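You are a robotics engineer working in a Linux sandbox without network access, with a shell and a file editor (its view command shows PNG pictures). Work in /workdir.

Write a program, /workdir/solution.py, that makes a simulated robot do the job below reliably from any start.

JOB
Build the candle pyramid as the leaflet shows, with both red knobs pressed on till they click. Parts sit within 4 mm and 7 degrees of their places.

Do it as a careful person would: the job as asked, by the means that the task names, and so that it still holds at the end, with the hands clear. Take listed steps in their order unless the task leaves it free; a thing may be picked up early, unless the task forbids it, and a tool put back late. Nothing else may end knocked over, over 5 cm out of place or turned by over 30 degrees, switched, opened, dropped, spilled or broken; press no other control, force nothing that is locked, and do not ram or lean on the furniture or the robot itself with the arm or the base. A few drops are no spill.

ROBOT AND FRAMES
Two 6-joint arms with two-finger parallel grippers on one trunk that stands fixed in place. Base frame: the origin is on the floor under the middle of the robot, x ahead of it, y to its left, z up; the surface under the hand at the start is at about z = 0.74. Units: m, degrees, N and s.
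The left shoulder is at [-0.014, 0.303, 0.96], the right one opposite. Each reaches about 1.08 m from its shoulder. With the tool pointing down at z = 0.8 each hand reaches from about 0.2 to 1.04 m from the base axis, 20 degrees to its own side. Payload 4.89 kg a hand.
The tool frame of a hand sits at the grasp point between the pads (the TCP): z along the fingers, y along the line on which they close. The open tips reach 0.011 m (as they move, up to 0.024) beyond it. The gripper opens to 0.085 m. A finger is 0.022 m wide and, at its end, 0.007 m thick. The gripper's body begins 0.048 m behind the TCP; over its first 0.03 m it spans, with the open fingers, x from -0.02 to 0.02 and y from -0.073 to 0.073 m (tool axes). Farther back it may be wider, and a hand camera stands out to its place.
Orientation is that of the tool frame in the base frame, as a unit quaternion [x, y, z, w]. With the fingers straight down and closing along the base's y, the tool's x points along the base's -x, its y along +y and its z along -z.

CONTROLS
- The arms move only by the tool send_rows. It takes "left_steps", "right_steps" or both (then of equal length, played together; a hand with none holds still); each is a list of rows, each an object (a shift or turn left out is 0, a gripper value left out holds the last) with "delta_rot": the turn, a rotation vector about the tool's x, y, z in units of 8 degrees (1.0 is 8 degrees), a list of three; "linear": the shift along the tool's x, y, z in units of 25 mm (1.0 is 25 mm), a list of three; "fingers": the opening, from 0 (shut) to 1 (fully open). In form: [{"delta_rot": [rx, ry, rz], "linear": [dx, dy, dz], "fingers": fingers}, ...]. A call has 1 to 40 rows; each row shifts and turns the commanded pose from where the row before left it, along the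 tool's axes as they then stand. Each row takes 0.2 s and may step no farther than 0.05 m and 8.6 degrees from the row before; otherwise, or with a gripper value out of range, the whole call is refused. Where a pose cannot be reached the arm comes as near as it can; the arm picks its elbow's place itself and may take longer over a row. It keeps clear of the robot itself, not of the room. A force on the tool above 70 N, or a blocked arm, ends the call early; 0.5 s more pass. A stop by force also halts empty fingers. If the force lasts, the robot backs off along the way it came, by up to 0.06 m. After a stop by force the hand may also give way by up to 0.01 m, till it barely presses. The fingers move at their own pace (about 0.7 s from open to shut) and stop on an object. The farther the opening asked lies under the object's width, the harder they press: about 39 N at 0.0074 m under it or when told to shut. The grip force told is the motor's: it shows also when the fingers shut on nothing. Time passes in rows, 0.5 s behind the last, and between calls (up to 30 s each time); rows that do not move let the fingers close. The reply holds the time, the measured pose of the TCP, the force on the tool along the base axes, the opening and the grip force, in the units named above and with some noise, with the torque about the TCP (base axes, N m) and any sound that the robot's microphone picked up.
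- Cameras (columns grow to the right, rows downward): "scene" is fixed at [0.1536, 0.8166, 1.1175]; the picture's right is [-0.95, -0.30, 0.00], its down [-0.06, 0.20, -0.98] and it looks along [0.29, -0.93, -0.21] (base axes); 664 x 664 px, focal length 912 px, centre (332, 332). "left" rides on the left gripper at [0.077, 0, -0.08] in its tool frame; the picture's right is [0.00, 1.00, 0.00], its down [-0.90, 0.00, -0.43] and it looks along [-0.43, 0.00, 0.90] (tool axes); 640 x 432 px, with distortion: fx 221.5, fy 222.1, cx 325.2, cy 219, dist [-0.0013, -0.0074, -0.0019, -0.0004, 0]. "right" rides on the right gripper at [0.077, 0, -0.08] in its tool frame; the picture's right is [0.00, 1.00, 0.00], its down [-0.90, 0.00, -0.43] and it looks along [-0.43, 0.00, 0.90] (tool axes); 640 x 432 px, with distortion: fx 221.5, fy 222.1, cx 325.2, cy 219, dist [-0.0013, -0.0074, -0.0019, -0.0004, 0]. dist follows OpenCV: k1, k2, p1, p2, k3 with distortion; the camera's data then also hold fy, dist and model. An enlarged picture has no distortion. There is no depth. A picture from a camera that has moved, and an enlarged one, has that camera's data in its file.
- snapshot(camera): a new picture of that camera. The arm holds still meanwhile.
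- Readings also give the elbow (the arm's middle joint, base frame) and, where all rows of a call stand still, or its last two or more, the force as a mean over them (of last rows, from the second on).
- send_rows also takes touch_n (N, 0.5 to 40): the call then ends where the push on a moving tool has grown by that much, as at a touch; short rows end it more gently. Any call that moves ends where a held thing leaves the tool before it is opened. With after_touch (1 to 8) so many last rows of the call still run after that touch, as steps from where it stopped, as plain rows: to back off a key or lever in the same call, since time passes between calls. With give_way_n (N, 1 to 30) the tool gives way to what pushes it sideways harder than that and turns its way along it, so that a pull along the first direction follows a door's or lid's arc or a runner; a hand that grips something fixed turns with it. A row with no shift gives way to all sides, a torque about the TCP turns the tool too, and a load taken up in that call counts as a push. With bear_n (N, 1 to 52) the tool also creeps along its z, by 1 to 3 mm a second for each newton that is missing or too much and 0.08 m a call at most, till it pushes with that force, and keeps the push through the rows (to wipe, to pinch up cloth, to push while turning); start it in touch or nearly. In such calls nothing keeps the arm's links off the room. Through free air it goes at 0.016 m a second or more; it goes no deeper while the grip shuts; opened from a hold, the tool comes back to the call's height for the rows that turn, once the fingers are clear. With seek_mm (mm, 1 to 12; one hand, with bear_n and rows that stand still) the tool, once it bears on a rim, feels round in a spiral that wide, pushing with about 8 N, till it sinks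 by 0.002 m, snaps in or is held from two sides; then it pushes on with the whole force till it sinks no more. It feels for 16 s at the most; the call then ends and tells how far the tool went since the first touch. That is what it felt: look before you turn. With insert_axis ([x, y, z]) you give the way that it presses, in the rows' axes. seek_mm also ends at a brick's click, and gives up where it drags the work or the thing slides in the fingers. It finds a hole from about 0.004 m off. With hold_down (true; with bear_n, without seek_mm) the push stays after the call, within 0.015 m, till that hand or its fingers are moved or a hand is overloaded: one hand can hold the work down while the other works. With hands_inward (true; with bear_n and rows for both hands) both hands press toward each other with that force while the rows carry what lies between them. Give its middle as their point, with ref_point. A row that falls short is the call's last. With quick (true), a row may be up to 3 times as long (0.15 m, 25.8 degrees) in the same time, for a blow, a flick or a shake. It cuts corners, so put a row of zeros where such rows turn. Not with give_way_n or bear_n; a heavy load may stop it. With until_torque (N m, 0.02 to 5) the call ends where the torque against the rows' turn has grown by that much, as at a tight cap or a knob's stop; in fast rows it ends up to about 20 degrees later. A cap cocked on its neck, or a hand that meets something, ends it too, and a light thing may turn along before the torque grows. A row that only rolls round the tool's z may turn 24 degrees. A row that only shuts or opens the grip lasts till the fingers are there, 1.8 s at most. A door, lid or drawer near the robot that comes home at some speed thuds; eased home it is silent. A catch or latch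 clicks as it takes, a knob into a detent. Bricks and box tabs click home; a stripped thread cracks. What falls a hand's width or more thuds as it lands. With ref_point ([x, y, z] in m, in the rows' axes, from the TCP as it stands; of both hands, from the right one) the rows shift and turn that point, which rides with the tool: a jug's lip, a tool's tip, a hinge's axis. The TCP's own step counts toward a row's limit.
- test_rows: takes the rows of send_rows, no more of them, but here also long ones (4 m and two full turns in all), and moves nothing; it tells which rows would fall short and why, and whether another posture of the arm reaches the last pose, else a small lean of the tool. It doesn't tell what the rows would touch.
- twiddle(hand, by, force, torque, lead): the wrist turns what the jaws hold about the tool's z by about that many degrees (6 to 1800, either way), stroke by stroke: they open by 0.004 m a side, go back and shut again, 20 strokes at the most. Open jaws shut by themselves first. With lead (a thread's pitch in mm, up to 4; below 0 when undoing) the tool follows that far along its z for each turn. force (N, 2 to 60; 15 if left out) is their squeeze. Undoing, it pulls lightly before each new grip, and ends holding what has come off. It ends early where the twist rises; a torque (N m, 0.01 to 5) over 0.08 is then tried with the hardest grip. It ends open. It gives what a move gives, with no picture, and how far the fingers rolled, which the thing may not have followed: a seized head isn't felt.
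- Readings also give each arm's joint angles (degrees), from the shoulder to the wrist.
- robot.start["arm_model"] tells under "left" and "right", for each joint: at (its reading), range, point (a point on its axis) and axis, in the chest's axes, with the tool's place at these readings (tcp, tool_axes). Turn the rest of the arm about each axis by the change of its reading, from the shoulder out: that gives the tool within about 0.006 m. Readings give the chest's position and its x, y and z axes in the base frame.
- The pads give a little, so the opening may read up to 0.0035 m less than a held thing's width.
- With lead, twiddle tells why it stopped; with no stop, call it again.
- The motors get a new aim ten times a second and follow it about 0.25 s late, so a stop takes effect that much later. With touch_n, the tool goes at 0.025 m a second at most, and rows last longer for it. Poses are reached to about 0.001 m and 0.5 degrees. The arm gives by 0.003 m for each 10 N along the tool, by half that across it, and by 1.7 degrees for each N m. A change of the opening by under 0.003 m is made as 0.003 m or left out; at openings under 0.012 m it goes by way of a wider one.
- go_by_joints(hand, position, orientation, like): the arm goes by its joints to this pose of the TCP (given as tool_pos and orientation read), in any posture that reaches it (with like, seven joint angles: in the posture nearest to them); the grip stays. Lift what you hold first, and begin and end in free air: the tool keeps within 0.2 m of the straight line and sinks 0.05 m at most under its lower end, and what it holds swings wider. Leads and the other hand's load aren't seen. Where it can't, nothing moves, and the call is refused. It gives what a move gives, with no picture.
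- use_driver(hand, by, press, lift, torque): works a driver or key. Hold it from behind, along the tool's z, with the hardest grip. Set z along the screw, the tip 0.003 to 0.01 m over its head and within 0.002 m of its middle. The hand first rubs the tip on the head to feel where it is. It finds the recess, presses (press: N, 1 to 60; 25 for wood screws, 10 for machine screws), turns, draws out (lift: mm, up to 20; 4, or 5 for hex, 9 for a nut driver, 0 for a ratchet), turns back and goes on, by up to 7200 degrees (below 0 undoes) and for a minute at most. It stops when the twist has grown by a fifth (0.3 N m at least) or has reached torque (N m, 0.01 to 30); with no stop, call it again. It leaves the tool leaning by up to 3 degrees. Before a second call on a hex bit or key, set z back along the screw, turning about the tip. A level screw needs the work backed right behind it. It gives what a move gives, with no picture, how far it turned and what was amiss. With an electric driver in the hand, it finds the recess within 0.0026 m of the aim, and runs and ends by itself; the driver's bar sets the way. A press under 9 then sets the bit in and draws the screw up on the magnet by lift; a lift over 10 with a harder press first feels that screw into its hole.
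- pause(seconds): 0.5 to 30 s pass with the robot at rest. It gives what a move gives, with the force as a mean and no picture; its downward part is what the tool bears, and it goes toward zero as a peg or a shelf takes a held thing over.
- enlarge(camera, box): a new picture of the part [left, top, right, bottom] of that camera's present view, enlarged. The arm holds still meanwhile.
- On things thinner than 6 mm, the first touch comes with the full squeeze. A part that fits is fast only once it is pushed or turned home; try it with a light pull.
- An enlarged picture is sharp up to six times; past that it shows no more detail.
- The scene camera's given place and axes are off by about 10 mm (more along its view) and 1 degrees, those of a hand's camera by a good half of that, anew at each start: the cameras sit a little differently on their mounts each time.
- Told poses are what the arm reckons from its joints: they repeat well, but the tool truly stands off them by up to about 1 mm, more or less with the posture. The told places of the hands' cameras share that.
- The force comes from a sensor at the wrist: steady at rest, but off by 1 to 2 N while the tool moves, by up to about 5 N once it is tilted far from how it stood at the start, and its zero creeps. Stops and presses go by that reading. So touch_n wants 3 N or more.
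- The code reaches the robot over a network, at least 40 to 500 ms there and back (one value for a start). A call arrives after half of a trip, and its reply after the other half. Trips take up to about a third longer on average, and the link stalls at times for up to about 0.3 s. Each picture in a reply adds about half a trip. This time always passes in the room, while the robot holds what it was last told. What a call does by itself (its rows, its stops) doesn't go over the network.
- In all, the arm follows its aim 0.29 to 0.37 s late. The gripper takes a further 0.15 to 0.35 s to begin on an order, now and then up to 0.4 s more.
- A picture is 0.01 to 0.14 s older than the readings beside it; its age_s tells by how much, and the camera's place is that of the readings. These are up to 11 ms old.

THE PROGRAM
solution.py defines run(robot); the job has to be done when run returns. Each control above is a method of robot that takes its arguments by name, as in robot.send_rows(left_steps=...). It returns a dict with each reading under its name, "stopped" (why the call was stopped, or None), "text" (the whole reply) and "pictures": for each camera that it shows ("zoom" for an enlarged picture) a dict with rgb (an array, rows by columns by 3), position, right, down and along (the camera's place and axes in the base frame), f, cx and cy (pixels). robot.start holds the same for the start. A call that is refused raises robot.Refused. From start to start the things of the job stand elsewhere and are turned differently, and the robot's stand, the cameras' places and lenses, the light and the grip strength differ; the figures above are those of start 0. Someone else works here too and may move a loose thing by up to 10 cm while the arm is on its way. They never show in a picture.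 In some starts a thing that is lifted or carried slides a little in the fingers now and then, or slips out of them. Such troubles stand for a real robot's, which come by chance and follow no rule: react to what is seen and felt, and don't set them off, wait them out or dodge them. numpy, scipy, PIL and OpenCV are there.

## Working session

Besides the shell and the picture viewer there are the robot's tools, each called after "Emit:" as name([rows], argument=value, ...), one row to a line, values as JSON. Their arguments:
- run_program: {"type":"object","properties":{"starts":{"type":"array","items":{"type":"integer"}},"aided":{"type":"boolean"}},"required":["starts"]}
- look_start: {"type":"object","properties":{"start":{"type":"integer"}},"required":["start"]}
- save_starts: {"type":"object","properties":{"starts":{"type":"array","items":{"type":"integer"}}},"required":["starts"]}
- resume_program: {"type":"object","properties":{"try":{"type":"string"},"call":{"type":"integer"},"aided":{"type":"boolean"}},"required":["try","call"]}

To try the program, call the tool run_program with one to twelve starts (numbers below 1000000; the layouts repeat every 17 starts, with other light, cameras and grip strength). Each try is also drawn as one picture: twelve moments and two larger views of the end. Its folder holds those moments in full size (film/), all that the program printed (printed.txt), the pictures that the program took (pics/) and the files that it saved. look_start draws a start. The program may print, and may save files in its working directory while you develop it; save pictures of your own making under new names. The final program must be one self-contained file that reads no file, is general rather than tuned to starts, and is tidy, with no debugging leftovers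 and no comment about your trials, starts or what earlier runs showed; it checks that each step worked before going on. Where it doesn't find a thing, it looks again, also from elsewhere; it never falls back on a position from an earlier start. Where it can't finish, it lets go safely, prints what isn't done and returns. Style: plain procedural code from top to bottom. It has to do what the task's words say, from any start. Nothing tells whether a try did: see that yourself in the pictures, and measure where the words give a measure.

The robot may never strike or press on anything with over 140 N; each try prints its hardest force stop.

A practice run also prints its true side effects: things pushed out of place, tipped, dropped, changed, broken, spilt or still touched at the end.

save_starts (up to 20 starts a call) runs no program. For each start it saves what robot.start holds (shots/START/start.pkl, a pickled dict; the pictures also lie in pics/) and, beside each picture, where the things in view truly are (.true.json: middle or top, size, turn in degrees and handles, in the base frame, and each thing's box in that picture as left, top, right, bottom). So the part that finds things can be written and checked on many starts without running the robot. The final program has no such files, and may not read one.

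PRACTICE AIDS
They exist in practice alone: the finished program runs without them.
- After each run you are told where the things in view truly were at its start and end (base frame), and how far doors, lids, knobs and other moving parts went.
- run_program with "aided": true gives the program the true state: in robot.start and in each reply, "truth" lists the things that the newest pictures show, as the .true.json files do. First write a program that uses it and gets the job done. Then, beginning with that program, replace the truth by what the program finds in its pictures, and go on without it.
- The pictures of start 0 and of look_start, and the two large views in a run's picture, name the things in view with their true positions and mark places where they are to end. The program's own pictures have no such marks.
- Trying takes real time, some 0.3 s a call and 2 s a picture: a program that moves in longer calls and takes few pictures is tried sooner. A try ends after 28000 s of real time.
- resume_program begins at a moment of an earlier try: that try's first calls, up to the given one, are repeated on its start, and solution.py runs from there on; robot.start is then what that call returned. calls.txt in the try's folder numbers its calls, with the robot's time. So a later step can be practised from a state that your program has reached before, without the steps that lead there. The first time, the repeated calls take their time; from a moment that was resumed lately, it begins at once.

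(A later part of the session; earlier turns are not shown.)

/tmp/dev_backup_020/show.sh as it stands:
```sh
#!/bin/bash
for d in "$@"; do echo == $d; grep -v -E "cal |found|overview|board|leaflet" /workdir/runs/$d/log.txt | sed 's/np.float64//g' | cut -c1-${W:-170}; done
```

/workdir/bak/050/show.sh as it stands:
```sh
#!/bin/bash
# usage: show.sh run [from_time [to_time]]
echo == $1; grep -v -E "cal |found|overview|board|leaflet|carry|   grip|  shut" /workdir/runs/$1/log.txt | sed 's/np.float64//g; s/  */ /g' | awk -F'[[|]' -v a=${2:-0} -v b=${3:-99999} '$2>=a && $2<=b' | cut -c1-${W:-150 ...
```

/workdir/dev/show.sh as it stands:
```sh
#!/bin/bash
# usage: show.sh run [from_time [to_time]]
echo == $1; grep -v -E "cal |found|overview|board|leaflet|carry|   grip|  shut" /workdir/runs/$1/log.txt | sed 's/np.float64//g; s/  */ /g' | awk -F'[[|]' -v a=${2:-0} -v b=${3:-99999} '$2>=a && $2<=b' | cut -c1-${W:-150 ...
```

```bash
cd /workdir/dev && cat a_head.py b_shapes.py f_plan.py
```

```text
"""Build the candle pyramid: turntable, figures, candles, pillars, spindle, beam, knobs, vane wheel.

Poses are 4 x 4 matrices in the base frame, in metres; shapes are given in millimetres. A part's
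frame lies in the middle of its lower end, with z along its axis.
"""
import functools
import itertools

import cv2
import numpy as np
from scipy import ndimage
from scipy.optimize import least_squares
from scipy.spatial import cKDTree
from scipy.spatial.distance import cdist
from scipy.spatial.transform import Rotation

MM = 0.001
X, Y, Z = np.eye(3)
HANDS = ('left', 'right')
SIDE = {'left': -1, 'right': 1}
TABLE, BOARD, BASE = 0.740, 0.758, 0.760
RED, GREEN, ORANGE, WHITE, BLACK, PALE, BRASS, BARE = range(8)

command, reading, shoulder, lens, mount, table_colour, world = {}, {}, {}, {}, {}, {}, {}
parts, failed, mistaken, sounds = [], [], [], []
offsets = {hand: [] for hand in HANDS}


class Trouble(Exception):
    """A step did not work out."""


# ---------------------------------------------------------------- geometry

def unit(v):
    v = np.asarray(v, float)
    return v / np.maximum(np.linalg.norm(v, axis=-1, keepdims=True), 1e-12)


def turn(axis, degrees):
    x, y, z = unit(axis)
    cross, a = np.array([[0, -z, y], [z, 0, -x], [-y, x, 0]]), np.radians(degrees)
    return np.eye(3) + np.sin(a) * cross + (1 - np.cos(a)) * cross @ cross


def frame(position=(0, 0, 0), axes=np.eye(3)):
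    pose = np.eye(4)
    pose[:3, :3], pose[:3, 3] = axes, position
    return pose


def shifted(pose, shift):
    return frame(pose[:3, 3] + shift, pose[:3, :3])


def nudged(pose, step):
    return pose @ frame(step[:3], Rotation.from_rotvec(step[3:]).as_matrix())


def inv(pose):
    return frame(-pose[:3, :3].T @ pose[:3, 3], pose[:3, :3].T)


def carry(pose, points):
    return np.asarray(points, float) @ pose[:3, :3].T + pose[:3, 3]


def heading(v):
    return np.degrees(np.arctan2(v[1], v[0]))


def toward(degrees):
    return np.array([np.cos(np.radians(degrees)), np.sin(np.radians(degrees)), 0])


def wrap(angle, period=360):
    return (angle + period / 2) % period - period / 2


def angle_between(a, b):
    return np.degrees(np.arccos(np.clip(unit(a) @ unit(b), -1, 1)))


def raised(pose, height):
    return shifted(pose, height * Z)


def spun(pose, degrees):
    return pose @ frame(axes=turn(Z, degrees))


def tilt(pose):
    return angle_between(pose[:3, 2], Z)


def apart(a, b):
    """Distance between two poses, seen from above."""
    return np.linalg.norm((a - b)[:2, 3])


def pointing(yaw, lean=0.0, roll=0.0):
    """Tool axes with the fingers down, leaning toward the heading yaw; the camera is behind them at roll 0."""
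    return turn(Z, yaw) @ np.diag([-1.0, 1, -1]) @ turn(Y, -lean) @ turn(Z, roll)


# ---------------------------------------------------------------- shapes

def circle(x, y, z, radius, n=32):
    """Points and tangents of a level circle."""
    a = np.arange(n) * 2 * np.pi / n
    ring = np.column_stack([np.cos(a), np.sin(a), 0 * a])
    return np.hstack([[x, y, z] + radius * ring, ring[:, [1, 0, 2]] * [-1, 1, 0]])


def lines(corners, n=10, closed=True):
    """Points and tangents along the lines from corner to corner."""
    corners, t = np.asarray(corners, float), (np.arange(n)[:, None] + 0.5) / n
    ends = zip(corners if closed else corners[:-1], np.roll(corners, -1, 0))
    return np.vstack([np.hstack([a + (b - a) * t, np.tile(unit(b - a), (n, 1))]) for a, b in ends])


def rectangle(half_x, half_y, z):
    return [(half_x, half_y, z), (-half_x, half_y, z), (-half_x, -half_y, z), (half_x, -half_y, z)]


def regular(n, radius, z, first=0.0):
    return [radius * toward(first + 360 * k / n) + z * Z for k in range(n)]


def grid(*ranges, step=2.0):
    axes = [np.linspace(a, b, int(np.ceil((b - a) / step)) + 1) for a, b in ranges]
    return np.stack(np.meshgrid(*axes), -1).reshape(-1, len(axes))


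def box_skin(half_x, half_y, low, high, step=2.0):
    points = grid((-half_x, half_x), (-half_y, half_y), (low, high), step=step)
    return points[(abs(points[:, 0]) == half_x) | (abs(points[:, 1]) == half_y) | np.isin(points[:, 2], (low, high))]


def turned_skin(profile, step=2.0):
    corners = np.array([(0, profile[0][1]), *profile, (0, profile[-1][1])], float)
    rings = [np.linspace(a, b, int(np.linalg.norm(b - a) / step) + 2)[1:] for a, b in zip(corners, corners[1:])]
    return np.vstack([circle(0, 0, z, r, int(2 * np.pi * r / step) + 1)[:, :3] for r, z in np.vstack(rings)])


def turned_outline(profile, eye, creases=()):
    """Points and tangents of the outline that a turned shape shows to the eye, and of the creases at these heights."""
    profile = np.array([(0, profile[0][1]), *profile, (0, profile[-1][1])], float)
    along = unit(np.diff(profile, axis=0))
    normals, bearing, far = along[:, ::-1] * [1, -1], np.arctan2(eye[1], eye[0]), np.hypot(eye[0], eye[1])
    spacing = max(1.0, (profile[-1, 1] - profile[0, 1]) / 70)
    curves = []
    for i, (nr, nz) in enumerate(normals):
        (r, z), end = profile[i], profile[i + 1]
        grazing = (nr * r - nz * (eye[2] - z)) / max(nr * far, 1e-9)
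        n = int(np.linalg.norm(end - profile[i]) / spacing)
        if abs(grazing) < 1 and n:
            line = profile[i] + (end - profile[i]) * (np.arange(n)[:, None] + 0.5) / n
            for a in bearing + np.arccos(grazing) * np.array([1, -1]):
                plane = np.array([[np.cos(a), np.sin(a), 0], Z])
                curves.append(np.hstack([line @ plane, np.tile(along[i] @ plane, (n, 1))]))
        if i:
            ring = circle(0, 0, z, r, int(np.clip(6 * r / spacing, 32, 64)))
            below, above = ((ring[:, :2] @ eye[:2] / r - r) * m[0] + (eye[2] - z) * m[1] > 0 for m in normals[i - 1:i + 1])
            bulges = normals[i - 1] @ along[i] < 0
            curves.append(ring[(below != above) & bulges | (below | above) & (z in creases)])
    return unhidden(np.vstack(curves), profile, eye)


def unhidden(curves, profile, eye):
    """Those points of the curves that the turned shape does not hide from the eye."""
    profile = np.array(profile, float)
    ray = curves[:, None, :3] + unit(eye - curves[:, :3])[:, None] * np.geomspace(0.7, 120, 40)[:, None]
    radius = np.interp(ray[..., 2], profile[:, 1] + 1e-4 * np.arange(len(profile)), profile[:, 0], left=0, right=0)
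    return curves[~(np.hypot(ray[..., 0], ray[..., 1]) < radius - 0.1).any(1)]


def facing(curves, eye):
    """Tells where the outer side of an anticlockwise level curve faces the eye."""
    return (np.cross(curves[:, 3:], Z) * (eye - curves[:, :3])).sum(1) > 0


CUPS = [(51, 51), (-51, 51), (-51, -51), (51, -51)]
POSTS = [(70, 0), (-70, 0)]
NICHES = [(0, 33), (0, -33)]
PEG = [(3, 0), (4, 1.3), (4, 7)]
PROFILE = {
    'tree': PEG + [(9, 7), (9, 12), (13, 12), (13, 21), (8, 28), (11, 28), (11, 33), (5, 41), (7.5, 41), (1, 55)],
    'snowman': PEG + [(9, 7), (10, 10), (12.5, 14), (12.5, 22), (10.5, 26.3), (7.5, 29), (8.5, 30.5), (7.3, 32),
                      (8.5, 34.5), (9, 37.7), (8.1, 40.8), (6.2, 43.6), (9, 43.6), (9, 45.5), (6, 45.5), (6, 53)],
    'candle': [(5.8, 0), (7, 2.2), (7, 57), (2, 63), (0.65, 63), (0.65, 69)],
    'pillar': [(3.7, 0), (4.85, 1.8), (4.85, 10), (9, 10), (9, 21), (7.5, 25.6), (9, 31.5), (7.5, 37.5), (9, 43), (9, 75),
               (7.5, 80), (9, 85), (9, 110), (4, 110), (4, 130), (2.7, 132)],
    'spindle': [(3, 0), (4, 1.5), (4, 138.5), (3, 140)],
    'turntable': [(8.6, 0), (10, 2), (10, 11), (50.5, 11), (50.5, 19), (11, 19), (11, 38), (10, 39)],
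    'knob': [(8, 0), (11.3, 4.6), (12, 12.6), (9, 18.8), (3, 21)],
    'wheel': [(14, 0), (14, 20), (9, 22), (9, 38.7), (7.7, 40)]}
CREASES = {'tree': (12,), 'snowman': (29, 32), 'knob': (18.8,)}
VANE = [(15, -3.4, 11.1), (78.2, -13.2, 4.9), (82.1, -0.3, 13.1), (78.3, 13.2, 19.9), (15, 3.4, 13.1)]
PLATE = {'small board': (85, 115), 'large board': (135, 140)}
LEAFLET = np.array([(0, 210, 2), (0, -210, 2), (155, -210, 282), (155, 210, 282)])


def outline(kind, eye):
    """Points (mm) and tangents of the edges that a thing shows to an eye at this place in its frame."""
    if kind == 'base':
        rings = [(x, y, 1.4, 14.9, 7.6) for x, y in CUPS] + [(0, 0, 2.2, 21.9, 10.7)]
        outer, inner = (np.vstack([circle(*ring[:3], ring[k]) for ring in rings]) for k in (3, 4))
        return np.vstack([outer[~facing(outer, eye)], inner[facing(inner, eye)], lines(regular(8, 99.55, 0, 22.5), 14),
                          *[circle(x, y, 0, 5.15) for x, y in POSTS]])
    if kind in PLATE:
        return lines(rectangle(*PLATE[kind], 0), 40)
    if kind == 'leaflet':
        return lines(LEAFLET, 40)
    if kind == 'beam':
        top, low = lines(rectangle(85, 12, 12), 24), lines(rectangle(85, 12, 0), 24)
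        return np.vstack([top[~facing(top, eye)], low[facing(low, eye)], *[circle(x, 0, 12, 4.8) for x in (-70, 0, 70)]])
    if kind == 'turntable':
        hub = PROFILE[kind][5:]
        top, low = (lines(regular(16, 51, z, 11.25), 5) for z in (19, 11))
        disc = np.vstack([top[~facing(top, eye)], low[facing(low, eye)], *[circle(x, y, 19, 4.4) for x, y in NICHES]])
        return np.vstack([turned_outline(hub, eye, (19,)), circle(0, 0, 39, 4.5), unhidden(disc, hub, eye)])
    curves = turned_outline(PROFILE[kind], eye, CREASES.get(kind, ()))
    if kind == 'wheel':
        vanes = np.vstack([lines(np.array(VANE) @ turn(Z, 36 * k).T, 4, closed=False) for k in range(10)])
        return np.vstack([curves[curves[:, 2] > 15], unhidden(vanes, PROFILE[kind], eye)])
    return curves


def make_skin(kind):
    """Points (m) all over a thing's surface."""
    if kind == 'base':
        points = grid((-92, 92), (-92, 92), (1, 1), step=2.5)
        rim = [lines(regular(8, 99.55, z, 22.5), 32)[:, :3] for z in (0, -4, -8, -12, -16)]
        return np.vstack([points[abs(points[:, :2]).sum(1) < 130], *rim]) * MM
    if kind in PLATE:
        points = box_skin(*PLATE[kind], -18, 0, 2.5)
        return points[points[:, 2] > -18] * MM
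    if kind == 'leaflet':
        return (LEAFLET[1] + grid((0, 1), (0, 1), step=0.015) @ (LEAFLET[[0, 2]] - LEAFLET[1])) * MM
    if kind == 'beam':
        return box_skin(85, 12, 0, 12) * MM
    points = turned_skin(PROFILE[kind])
    if kind == 'wheel':
        vane = np.vstack([np.linspace(VANE[0], VANE[1], 20) * (1 - t) + np.linspace(VANE[4], VANE[3], 20) * t
                          for t in np.linspace(0, 1, 7)] + [VANE])
        points = np.vstack([points] + [vane @ turn(Z, 36 * k).T for k in range(10)])
    return points * MM


SKIN = {kind: make_skin(kind) for kind in [*PROFILE, *PLATE, 'beam', 'base', 'leaflet']}
CAMERA = frame([0.077, 0, -0.0796], np.column_stack([Y, unit([-0.9028, 0, -0.43]), unit([-0.43, 0, 0.9028])]))
BULK = MM * np.array([(0, 0, 0, 30), (0, 45, -50, 20), (0, -45, -50, 20), (0, 0, -100, 45), (0, 0, -170, 42),
                      (82, 0, -102, 25), (-44, 0, -105, 25)])


def finger_reach(width):
    """How far the finger tips stand beyond the TCP at this opening."""
    return np.interp(width, [0.008, 0.026, 0.038, 0.060, 0.085], [0.024, 0.0232, 0.022, 0.018, 0.011])


@functools.lru_cache(maxsize=64)
def hand_balls(width):
    """The gripper as balls (x, y, z, radius) in the tool frame."""
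    half, tip = width / 2 / MM, finger_reach(width) / MM
    finger = [(x, half + y, tip - 0.5, 0.5) for x in (-10.5, 0, 10.5) for y in (0.5, 6.5)]
    finger += [(x, half + 3.5, tip - z, 3.5) for x in (-7.5, -2.5, 2.5, 7.5) for z in (3.5, 8, 13, 20, 27, 34)]
    finger += [(x, half + 9.5, tip - z, 4) for x in (-4, 4) for z in (10.5, 17, 24, 31, 38)]
    for x, t in itertools.product((-10, 10), np.linspace(0, 1, 5)):
        finger += [(x, half + 8 + t * (6 - half), tip - 45 - t * (tip + 36), 8),
                   (x, half + 23 + t * (37 - 0.8 * half), tip - 53 - t * (35 + 0.3 * half), 9)]
    finger += [(x, y, -z, 15) for x in (-4, 4) for y, z in ((9, 63), (28, 82), (12, 88))]
    finger += [(x, y, -53.5, 6) for x in (-15, 15) for y in (0, 8, 16)]
    body = [(0, 0, -z, 40) for z in (128, 150, 175, 200)] + [(*(24 * toward(a))[:2], -116, 15) for a in range(0, 360, 45)]
    body += [(82, 0, -102, 21), (52, 0, -116, 12), (-44, 0, -96, 21), (-44, 0, -114, 21)]
    return np.vstack([finger, np.multiply(finger, [1, -1, 1, 1]), body]) * MM



# ---------------------------------------------------------------- routes and grasps

# For each kind: where along its axis it is gripped (from, best, to), its width there, how far the finger tips
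# pass that point, and the height on the part under which the tips must not go (all mm).
GRIP = {'tree': (15, 17, 20, 26, 8, 8.7), 'snowman': (16, 18, 21, 25, 8, 8.7), 'candle': (35, 45, 53, 14, 12, 20),
        'pillar': (89, 98, 106, 18, 12, 20), 'spindle': (100, 118, 132, 8, 15, 30), 'turntable': (25, 30, 35, 22, 8, 20.5),
        'wheel': (27, 32, 36, 18, 7.5, 23), 'knob': (10, 11, 12, 24, 7, 3), 'beam': (6, 6, 9, 24, 4, 1.5)}


def obstacles(without=None, cloth=False):
    things = [dict(kind=kind, pose=world[kind]) for kind in ('base', 'leaflet', *PLATE) if kind in world]
    things += [part for part in parts if part is not without and not part.get('hand')]
    points = [carry(thing['pose'], SKIN[thing['kind']]) for thing in things]
    return cKDTree(np.vstack(points + [world['cloth']] * cloth))


def laden_balls(hand, width):
    """The gripper, and what it holds, as balls in the tool frame."""
    balls, part = hand_balls(round(width, 3)), held(hand)
    if part:
        points = carry(part['grip'], SKIN[part['kind']][::7])
        balls = np.vstack([balls, np.column_stack([points, np.full(len(points), MM)])])
    return balls


def gaps(hand, pose, balls, tree):
    """How far each of the balls, and of the arm's lower links, is from the table, the things on it and the wall."""
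    links = posture(hand, pose)[2]
    centres, radii = np.vstack([carry(pose, balls[:, :3]), links[:, :3]]), np.r_[balls[:, 3], links[:, 3]]
    distance = np.minimum(centres[:, 2] - TABLE, radii + 0.02)
    for group, bound in ((radii < 0.012, 0.032), (radii >= 0.012, 0.08)):
        distance[group] = np.minimum(distance[group], tree.query(centres[group], distance_upper_bound=bound)[0])
    return np.minimum(distance - radii, headroom(centres, radii) + 0.02)


def ways(hand, start, goal):
    """Ways from start to goal as corner poses: the direct one, then up, across and down. A load is kept low."""
    yield [start, goal]
    path, swerves = (goal - start)[:3, 3] * [1, 1, 0], (0, 0.07, -0.07, 0.15, -0.15)
    aside = np.cross(Z, unit(path)) if np.linalg.norm(path) > 0.05 else toward(heading(start[:3, 3] - shoulder[hand]))
    options = itertools.product((0, 0.02, 0.04, 0.07, 0.1, 0.14, 0.19), swerves, swerves)
    for rise, first, last in sorted(options, key=lambda way: way[0] + (0.2 if held(hand) else 0.8) * (abs(way[1]) + abs(way[2]))):
        a, b = (off_wall(hand, raised(pose, max(start[2, 3], goal[2, 3]) + rise - pose[2, 3])) for pose in (start, goal))
        leg = route(hand, a, b, 0.02)
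        bends = [within_reach(hand, shifted(leg[k], swerve * aside)) for k, swerve in ((len(leg) // 8, first), (-1 - len(leg) // 8, last)) if swerve]
        if all(reachable(hand, bend, -0.003) for bend in bends):
            yield [start, a, *bends, b, goal]


def clear_ways(hand, goal, width):
    """Lists of poses that lead to a goal: first the mildest ways that are well clear of everything, then the narrow ones."""
    tree, balls = obstacles(cloth=True), laden_balls(hand, max(reading[hand]['width'], width or 0))
    ends, narrow = min(gaps(hand, pose, balls, tree).min() for pose in (command[hand], goal)), []
    for corners in ways(hand, command[hand], goal):
        straight_up, straight_down = (int(apart(*leg) < 0.03) for leg in (corners[:2], corners[-2:]))
        level, gap = corners[straight_up:len(corners) - straight_down] if len(corners) > 2 else corners, np.inf
        for pose in itertools.chain(level, *(route(hand, a, b, 0.012) for a, b in zip(level, level[1:]))):
            gap = min(gap, gaps(hand, pose, balls, tree).min())
            if gap < 0.002:
                break
        if gap >= 0.002:
            legs = [route(hand, a, b) + [b] for a, b in zip(corners, corners[1:]) if not np.allclose(a, b, atol=1e-5)]
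            poses = sum(legs, []) or [goal]
            if gap >= (min(0.014, ends - 0.001) if len(corners) == 2 and ends > 0.007 else 0.014):
                if held(hand) and len(corners) > 2: log('   carry', [np.round(c[:3, 3], 2).tolist() for c in corners])
                yield poses
            else:
                narrow.append((gap, poses))
    yield from (poses for _, poses in sorted(narrow, key=lambda way: -way[0]))


def fly_to_any(robot, hand, goals, width=None):
    """Goes to the first of some poses that there is a way to; tells whether there was one."""
    for goal in goals:
        for poses in itertools.islice(clear_ways(hand, goal, width), 24):
            verdict = test(robot, hand, poses)
            if 'fall short' not in verdict:
                send(robot, hand, poses, width=width, rest=1)
                return True
            if 'no clear posture' in verdict:
                break
    return False


def fly(robot, hand, goal, width=None):
    if not fly_to_any(robot, hand, [goal], width):
        raise Trouble(f'the {hand} hand has no clear way')


def parking(hand):
    swing = np.clip(heading(world['base'][:3, 3] - shoulder[hand]) - 65 * SIDE[hand], -55, 25)
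    return off_wall(hand, frame([*(shoulder[hand] + 0.33 * toward(swing))[:2], 0.98], pointing(swing)))


def park(robot, hand):
    if apart(command[hand], parking(hand)) > 0.03:
        fly(robot, hand, parking(hand))


def make_room(robot, hand):
    """Parks the other arm."""
    park(robot, other(hand))


def opening(kind):
    return (GRIP[kind][3] + 12) * MM


def plain_grip(kind, slant):
    """A part's pose in the tool, when the tool is so many degrees off its axis (above zero, with the camera high)."""
    _, place, _, width, bite, lowest = GRIP[kind]
    axes = turn(Y, 180 - slant)
    corner = place - bite * abs(axes[2, 2]) - 11 * abs(axes[0, 2])
    return frame((finger_reach(width * MM) - bite * MM) * Z, axes) @ frame(-(place + max(0, lowest - corner)) * MM * Z)


def firmness(kind, grip):
    """How far (mm) inside the pads' edges they touch the part."""
    low, _, high, width, _, _ = GRIP[kind]
    x, _, z = carry(grip, np.linspace(low, high, 15)[:, None] * MM * Z).T / MM
    return np.minimum(11 - abs(x), finger_reach(width * MM) / MM - z).max()


def risk(hand, pose, kind, rise, tree, cloth):
    """A rating of the way straight down to a pose with the fingers a little open; infinite where it cannot be gone."""
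    if not (reachable(hand, pose) and reachable(hand, raised(pose, rise), 0.002)):
        return np.inf
    balls = hand_balls(round(opening(kind), 3))
    (*_, roll), stretch, links = posture(hand, pose)
    needed = np.where(np.r_[balls[:, 3], links[:, 3]] > 0.0045, 0.005, 0.0007)
    total = 25 * max(0, stretch - 0.77) + 0.01 * max(0, abs(roll) - 130)
    for height in np.arange(0, rise, 0.012):
        gap = gaps(hand, raised(pose, height), balls, tree) - needed
        if gap.min() < 0:
            return np.inf
        total += 0.03 * (np.maximum(0, 1 - gap / 0.01) ** 2).sum()
    if cloth.n:
        total += 0.05 * (cloth.query(carry(pose, balls[:, :3]), distance_upper_bound=0.045)[0] < balls[:, 3] + 0.004).sum()
    return total


def rise_for(kind, pose, tool):
    """How far the tool has to rise for the finger tips to be well over a part."""
    tips = carry(tool, hand_balls(round(opening(kind), 3))[:, :3])[:, 2].min()
    return max(0.03, carry(pose, SKIN[kind])[:, 2].max() + 0.012 - tips)


def turns_for(kind):
    """The turns about its own axis with which a part may go into its seat."""
    return np.arange(0, 360, PERIOD.get(kind, 15))


def placing_risk(hand, kind, grip, seat, depth, spare, tree, cloth):
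    tool = seat @ inv(grip)
    return risk(hand, raised(tool, spare), kind, max(rise_for(kind, seat, tool), depth + 0.015), tree, cloth)


def choose_turn(part, seat, depth):
    """The turn with which the held part is best put into its seat."""
    hand, kind, tree, cloth = part['hand'], part['kind'], obstacles(), cKDTree(world['cloth'])

    def cost(turned):
        rating = placing_risk(hand, kind, part['grip'], spun(seat, turned), depth, 0.001, tree, cloth)
        if rating == np.inf:
            rating = 5 + placing_risk(hand, kind, part['grip'], spun(seat, turned), depth, 0.005, tree, cloth)
        return rating + 0.002 * posture_change(hand, spun(seat, turned) @ inv(part['grip']))
    least, turned = min((cost(turned), turned) for turned in part['turned'] + turns_for(kind))
    if least == np.inf:
        raise Trouble(f'the {kind} cannot be put in as it lies in the fingers')
    return turned


def choose_grasp(part, seat, depth, limit=np.inf, hands=HANDS):
    """The best way to take a part so that it can be put straight into a seat: hand, grip, and both tool poses."""
    kind, pose, best = part['kind'], part['pose'], dict(cost=limit)
    tree, cloth = obstacles(part), cKDTree(world['cloth'])
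    tips = hand_balls(GRIP[kind][3] * MM)
    tips = np.vstack([balls[balls[:, 2] > 0.012] for balls in (tips, hand_balls(round(opening(kind), 3)))])
    if tilt(pose) < 30:
        spins = np.arange(0, 360, {'beam': 180, 'turntable': 22.5}.get(kind, 15))
    else:
        spins = heading(pose[2, :3]) + np.array([0, 12, -12, 25, -25, 180, 192, 168, 205, 155])
    effort = {a: 0.00035 * ((tilt(pose) - a) ** 2 + (tilt(seat) - a) ** 2) + 0.004 * a for a in np.arange(0, 100, 7.5)}
    slants = [sign * a for a in sorted(effort, key=effort.get) for sign in ((-1, 1) if a else (1,)) if abs(tilt(seat) - a) < 70]
    for slant, hand in itertools.product(slants, hands):
        rough = effort[abs(slant)] + 0.3 * (apart(command[hand], parking(hand)) < 0.03)
        places = {}
        for spin in spins:
            tool = spun(pose, spin) @ inv(plain_grip(kind, slant))
            if rough > best['cost'] or tool[2, 2] > -0.4 or not reachable(hand, tool):
                continue
            for _ in range(5):
                tool = raised(tool, max(0, 0.0013 - gaps(hand, tool, tips, tree).min()))
            grip, rise = inv(tool) @ pose, rise_for(kind, pose, tool)
            firm = firmness(kind, grip)
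            cost = rough + 0.25 * max(0, 6.5 - firm) ** 2 + 0.002 * posture_change(hand, tool)
            cost += sum(0.7 for tried in failed if tried[:2] == (kind, hand) and (tried[2] * tool)[:3, :3].sum() > 2.7)
            if firm > 2 and cost < best['cost']:
                cost += risk(hand, tool, kind, rise, tree, cloth)
            if firm <= 2 or cost >= best['cost']:
                continue
            for turned in turns_for(kind) - spin * (kind not in PERIOD):
                key = (round(turned + spin) % 360, *np.round(grip[:3, 3], 3))
                if key not in places:
                    places[key] = placing_risk(hand, kind, grip, spun(seat, turned), depth, 0.001, tree, cloth)
                if cost + places[key] < best['cost']:
                    best = dict(cost=cost + places[key], hand=hand, grip=grip, pick=tool, rise=rise, turned=turned, slant=slant, firm=firm)
    return best if 'hand' in best else None


def resting_places(part):
    """Poses in which a part can be laid down on a clear spot of the table, nearest to the base first."""
    kind, things = part['kind'], obstacles(part, cloth=True).data
    room = cKDTree(things[:, :2]).query(world['table'])[0] - np.linalg.norm(SKIN[kind] - middle_of(kind), axis=1).max()
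    spots = sorted(world['table'][room > 0.025], key=lambda spot: np.linalg.norm(spot - world['base'][:2, 3]))
    chosen = []
    for spot in spots:
        if len(chosen) < 5 and all(np.linalg.norm(spot - earlier) > 0.07 for earlier in chosen):
            chosen.append(spot)
    attitude = resting(kind, RESTS[kind][0][0], TABLE)
    return [frame([*spot, 0], turn(Z, a)) @ attitude for spot in chosen for a in range(0, 360, 30)]


def choose_relay(part, seat, depth, limit):
    """A pose on the table from which a part is much easier to put into its seat, and the way to lay it there."""
    best = None, None
    for rest in resting_places(part):
        kept, part['pose'] = part['pose'], rest
        onward = choose_grasp(part, seat, depth, min(limit, 3))
        part['pose'] = kept
        plan = onward and choose_grasp(part, rest, 0, limit - onward['cost'])
        if plan:
            best, limit = (rest, plan), plan['cost'] + onward['cost'] - 0.3
            if plan['cost'] < 1.3:
                break
    return best


def posture_change(hand, pose):
    return abs(posture(hand, pose)[0] - posture(hand, command[hand])[0])[1:].sum()
```

```bash
cd /workdir/dev && cat h_work.py; ls ../runs | tail -12; W=170 ./show.sh ../runs/050_start308 | tail -60
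```

```text
# ---------------------------------------------------------------- measuring from close by

def look_round(robot, hand, near, thing, focus, margin=0.012):
    """Two enlarged pictures of these points of a thing, from either side of a tool pose."""
    tree, balls = obstacles(cloth=True), laden_balls(hand, reading[hand]['width'])
    across = unit(near[:3, 1] * [1, 1, 0])
    ahead, views = np.cross(Z, across), []
    for side in (1, -1):
        best = -1, None
        for forth, aside, up in itertools.product((0, 0.05, -0.05, 0.11, -0.11), (0.04, 0.015), (0, 0.04, 0.09)):
            shift = forth * ahead + side * aside * across + up * Z
            tool = within_reach(hand, shifted(near, shift))
            steepness = 90 - angle_between((tool @ CAMERA)[:3, 3] - focus.mean(0), Z)
            rating = min(steepness, 45) / 60 + 4 * aside - 1.5 * np.linalg.norm(shift)
            if rating + 1 > best[0] and reachable(hand, tool, -0.003) and gaps(hand, tool, balls, tree).min() > 0.008:
                best = max(best, (rating + foreseen(hand, tool, focus, thing), tool), key=lambda option: option[0])
        if best[1] is not None and fly_to_any(robot, hand, best[1:]):
            views.append(look(robot, hand, focus, thing, margin))
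    return views


def lookout(hand, part):
    """A tool pose from which the camera has a part before it, with the fingers above all that stands near."""
    middle = carry(part['pose'], middle_of(part['kind']))
    tops = [carry(thing['pose'], SKIN[thing['kind']])[:, 2].max() for thing in parts if apart(thing['pose'], part['pose']) < 0.15]
    yaw, height = heading(middle - shoulder[hand]) - 9 * SIDE[hand], max(tops + [middle[2]]) + 0.045
    poses = [frame([*(middle - (0.03 + 0.003 * lean) * toward(yaw))[:2], height], pointing(yaw, lean)) for lean in (0, 15, 30, -15, 45)]
    return next((pose for pose in poses if reachable(hand, pose, 0.005)), within_reach(hand, poses[2]))


def bare_points(part, low=-1.0):
    """Some points of a part's surface that are not down in a hole, from a height along its axis upward."""
    points = carry(part['pose'], SKIN[part['kind']][SKIN[part['kind']][:, 2] > low][::5])
    return points[points[:, 2] > part.get('floor', 0)]


def inspect(robot, hand, near, part, slack):
    """Looks at a part from two sides, and round about if it has moved, and updates its pose; tells whether it is there."""
    views = look_round(robot, hand, near, part, bare_points(part), 0.008 + 2 * slack * MM)
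    pose, share = refit(part, views, slack)
    found = dict(pose=pose)
    log('  inspect', part['kind'], [v['n'] for v in views], 'share', share, 'moved', (pose - part['pose'])[:3, 3] / MM, 'at', pose[:3, 3], 'tilt', tilt(pose))
    if share < 0.55:
        views = look_round(robot, hand, raised(near, 0.03), part, bare_points(part), 0.045)
        pose, share = best_fit([(pose, share), refit(part, views, slack + 2)])
        found = dict(pose=pose)
        if part['kind'] != 'turntable' or 'seat' not in part:
            found, share = max((found, share), find_near(part, views), key=lambda result: result[1] + 0.12 * (result[0] is found))
        log('  again', part['kind'], [v['n'] for v in views], 'share', share, 'moved', (found['pose'] - part['pose'])[:3, 3] / MM, 'tilt', tilt(found['pose']))
    if share > 0.4:
        part.update(found)
    return share > 0.4


def measure_base(robot, hand, near, spot):
    base = dict(kind='base', pose=world['base'])
    points = carry(base['pose'], outline('base', 1000 * Z)[:, :3] * MM)
    views = look_round(robot, hand, near, base, points[np.linalg.norm(points - spot, axis=1) < (0.11 if apart(frame(spot), base['pose']) < 0.03 else 0.07)])
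    pose, share = fit(base, views, (2, 2, 1, 0.15, 0.15, 1))
    log('  base', [v['n'] for v in views], 'share', share, 'moved', (pose - base['pose'])[:3, 3] / MM, heading(pose[:3, 0]) - heading(base['pose'][:3, 0]), tilt(pose))
    if share < 0.4:
        raise Trouble('the base is not where it was')
    move_base(pose)


def measure_top(robot, hand, near, rod):
    """The middle of the upper end of a pillar or the spindle."""
    top = 2 * middle_of(rod['kind'])
    views = look_round(robot, hand, near, rod, bare_points(rod, top[2] - 0.045))
    lean = 2 if rod['kind'] == 'spindle' else 0.7
    pose, share = fit(rod, views, (1, 1, 0.7, lean, lean, 0))
    log('  top', rod['kind'], [v['n'] for v in views], 'share', share, 'moved', (carry(pose, top) - carry(rod['pose'], top)) / MM, 'tilt', tilt(pose))
    if share < 0.3:
        raise Trouble(f"the {rod['kind']} is not where it was")
    rod['pose'] = pose
    return carry(pose, top)


def measure_grip(robot, hand, part):
    """Looks how the part lies in the fingers."""
    kind = part['kind']
    views = [look(robot, hand, carry(part['pose'], SKIN[kind]), part)]
    part['pose'] = views[0]['tool'] @ part['grip']
    anchor = spun(part['pose'], heading(part['grip'][1, :3]) - 90) @ frame(GRIP[kind][1] * MM * Z)
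    spin = 1 if kind in ('turntable', 'wheel') else 0.1 if kind == 'beam' else 0
    pose, share = fit(part, views, (0.4, 0.4, 0.7, 0.5, 1, 2 * spin), anchor)
    for slack in ((3, 0.4, 4, 2.5, 6, 7 * spin), (5, 0.5, 9, 3, 14, 12 * spin)):
        loose = fit(part, views, slack, anchor)
        log('   grip', views[0]['n'], share, loose[1])
        if loose[1] > share + 0.04:
            pose, share = loose
        if share > 0.6:
            break
    log('  grip', views[0]['n'], 'share', share, 'shift', (inv(anchor) @ pose @ inv(part['pose']) @ anchor)[:3, 3] / MM, 'foot', (pose - part['pose'])[:3, 3] / MM, 'turn', Rotation.from_matrix((inv(anchor) @ pose @ inv(part['pose']) @ anchor)[:3, :3]).as_rotvec(degrees=True))
    if share > 0.35:
        part.update(pose=pose, grip=inv(views[0]['tool']) @ pose)
    return share > 0.35
045_start218
046_start218
047_start218
048_start218
049_start218
050_start306
050_start307
050_start308
050_start309
050_start311
050_start312
051_start311
[1340|781] TROUBLE the knob cannot be taken
[1410|805] find base 0.45 0.53 [0.73 0.02 0.76] -48.55
[1426|814] review [152, 153, 154] 0.92 [-0.18 0.03 -0.18]
[1426|814] review snowman 0.71 [0.42 0.54 0.11]
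[1426|814] review tree 0.56 [0.97 0.17 0.32]
[1426|814] review turntable 0.71 [0.52 0.25 1.83]
[1426|814] review candle 0.68 [ 0.49 -0.21 0.54]
[1426|814] review candle 0.7 [ 1.17 -0.83 1.47]
[1426|814] review candle 0.65 [ 0.68 -0.8 0.83]
[1426|814] review candle 0.62 [ 0.75 -0.49 0.6 ]
[1426|814] review pillar 0.7 [0.39 0.21 0.37]
[1426|814] review pillar 0.61 [0.45 0.24 0.11]
[1426|814] review spindle 0.8 [0.2 0.38 0.31]
[1426|814] review beam 0.82 [ 0.77 -0.09 0.51]
[1426|814] knob (70, 0, 112) right ('slant', (0.0), 'firm', (8.0), 'cost', (0.51)) 
[1457|822] inspect knob [155, 156] share 0.32 moved [-2.66 -3.65 3.3 ] at [ 0.86 -0.13 0.76] tilt 22.35
[1464|828] near 0.91 [(0.64, 146), (0.48, 161), (0.43, 123), (0.4, 104), (0.4, 33)]
[1464|828] again knob [157, 158] share 0.64 moved [-1.62 -6.81 20.86] tilt 145.99
[1464|828] knob (70, 0, 112) right None 
[1464|828] TROUBLE the knob cannot be taken
[1537|855] find base 0.34 0.47 [0.73 0.02 0.76] -48.46
[1551|864] review [167, 168, 169] 0.92 [ 0.15 0.02 -0. ]
[1551|864] review snowman 0.67 [0.55 0.56 0.14]
[1551|864] review tree 0.57 [1. 0.3 0.39]
[1551|864] review turntable 0.82 [0.68 0.94 1.9 ]
[1551|864] review candle 0.72 [ 0.74 -0.21 0.54]
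[1551|864] review candle 0.71 [ 1.35 -0.89 1.54]
[1551|864] review candle 0.67 [ 1.02 -0.8 0.89]
[1551|864] review candle 0.6 [ 0.48 -0.31 0.55]
[1551|864] review pillar 0.69 [0.52 0.18 0.33]
[1551|864] review pillar 0.58 [0.54 0.25 0.09]
[1551|864] review spindle 0.79 [0.16 0.58 0.32]
[1551|864] review beam 0.71 [0.67 0.02 0.51]
[1551|864] knob (70, 0, 112) right ('slant', (0.0), 'firm', (8.0), 'cost', (0.52)) 
[1583|872] inspect knob [170, 171] share 0.33 moved [ 4.84 -1.13 1.28] at [ 0.87 -0.13 0.76] tilt 16.18
[1590|878] near 0.91 [(0.81, 153), (0.8, 153), (0.4, 45), (0.34, 147), (0.32, 0)]
[1590|878] again knob [172, 173] share 0.81 moved [-0.66 -4.68 20.85] tilt 153.14
[1590|878] knob (70, 0, 112) right None 
[1590|878] TROUBLE the knob cannot be taken
[1661|903] find base 0.49 0.5 [0.73 0.02 0.76] -48.58
[1676|912] review [181, 182, 183] 0.92 [-0.14 0.12 0.11]
[1676|912] review snowman 0.7 [0.77 0.56 0.41]
[1676|912] review tree 0.54 [1.05 0.39 0.07]
[1676|912] review turntable 0.78 [0.47 0.51 1.9 ]
[1676|912] review candle 0.72 [ 0.52 -0.22 0.5 ]
[1676|912] review candle 0.65 [ 1.41 -0.9 1.57]
[1676|912] review candle 0.67 [ 1.18 -0.71 0.95]
[1676|912] review candle 0.63 [ 0.7 -0.47 0.9 ]
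[1676|912] review pillar 0.74 [0.52 0.24 0.36]
[1676|912] review pillar 0.62 [0.57 0.11 0.07]
[1676|912] review spindle 0.81 [0.54 0.49 0.25]
[1676|912] review beam 0.67 [ 0.73 -0.15 0.49]
[1676|912] ranked [0.73, 0.59, 0.55]
[1676|912] knob (70, 0, 112) right ('slant', (0.0), 'firm', (8.0), 'cost', (0.52)) 
[1717|920] inspect knob [184, 185] share 0.32 moved [4.35 2.18 3.07] at [ 0.87 -0.13 0.76] tilt 23.32
[1723|926] near 0.91 [(0.79, 152), (0.4, 34), (0.36, 11), (0.34, 0), (0.32, 67)]
[1723|926] again knob [186, 187] share 0.79 moved [-1.13 -5.11 21.33] tilt 152.1
[1723|926] knob (70, 0, 112) right None 
[1723|926] TROUBLE the knob cannot be taken
[1767|930] real 2084.33
```

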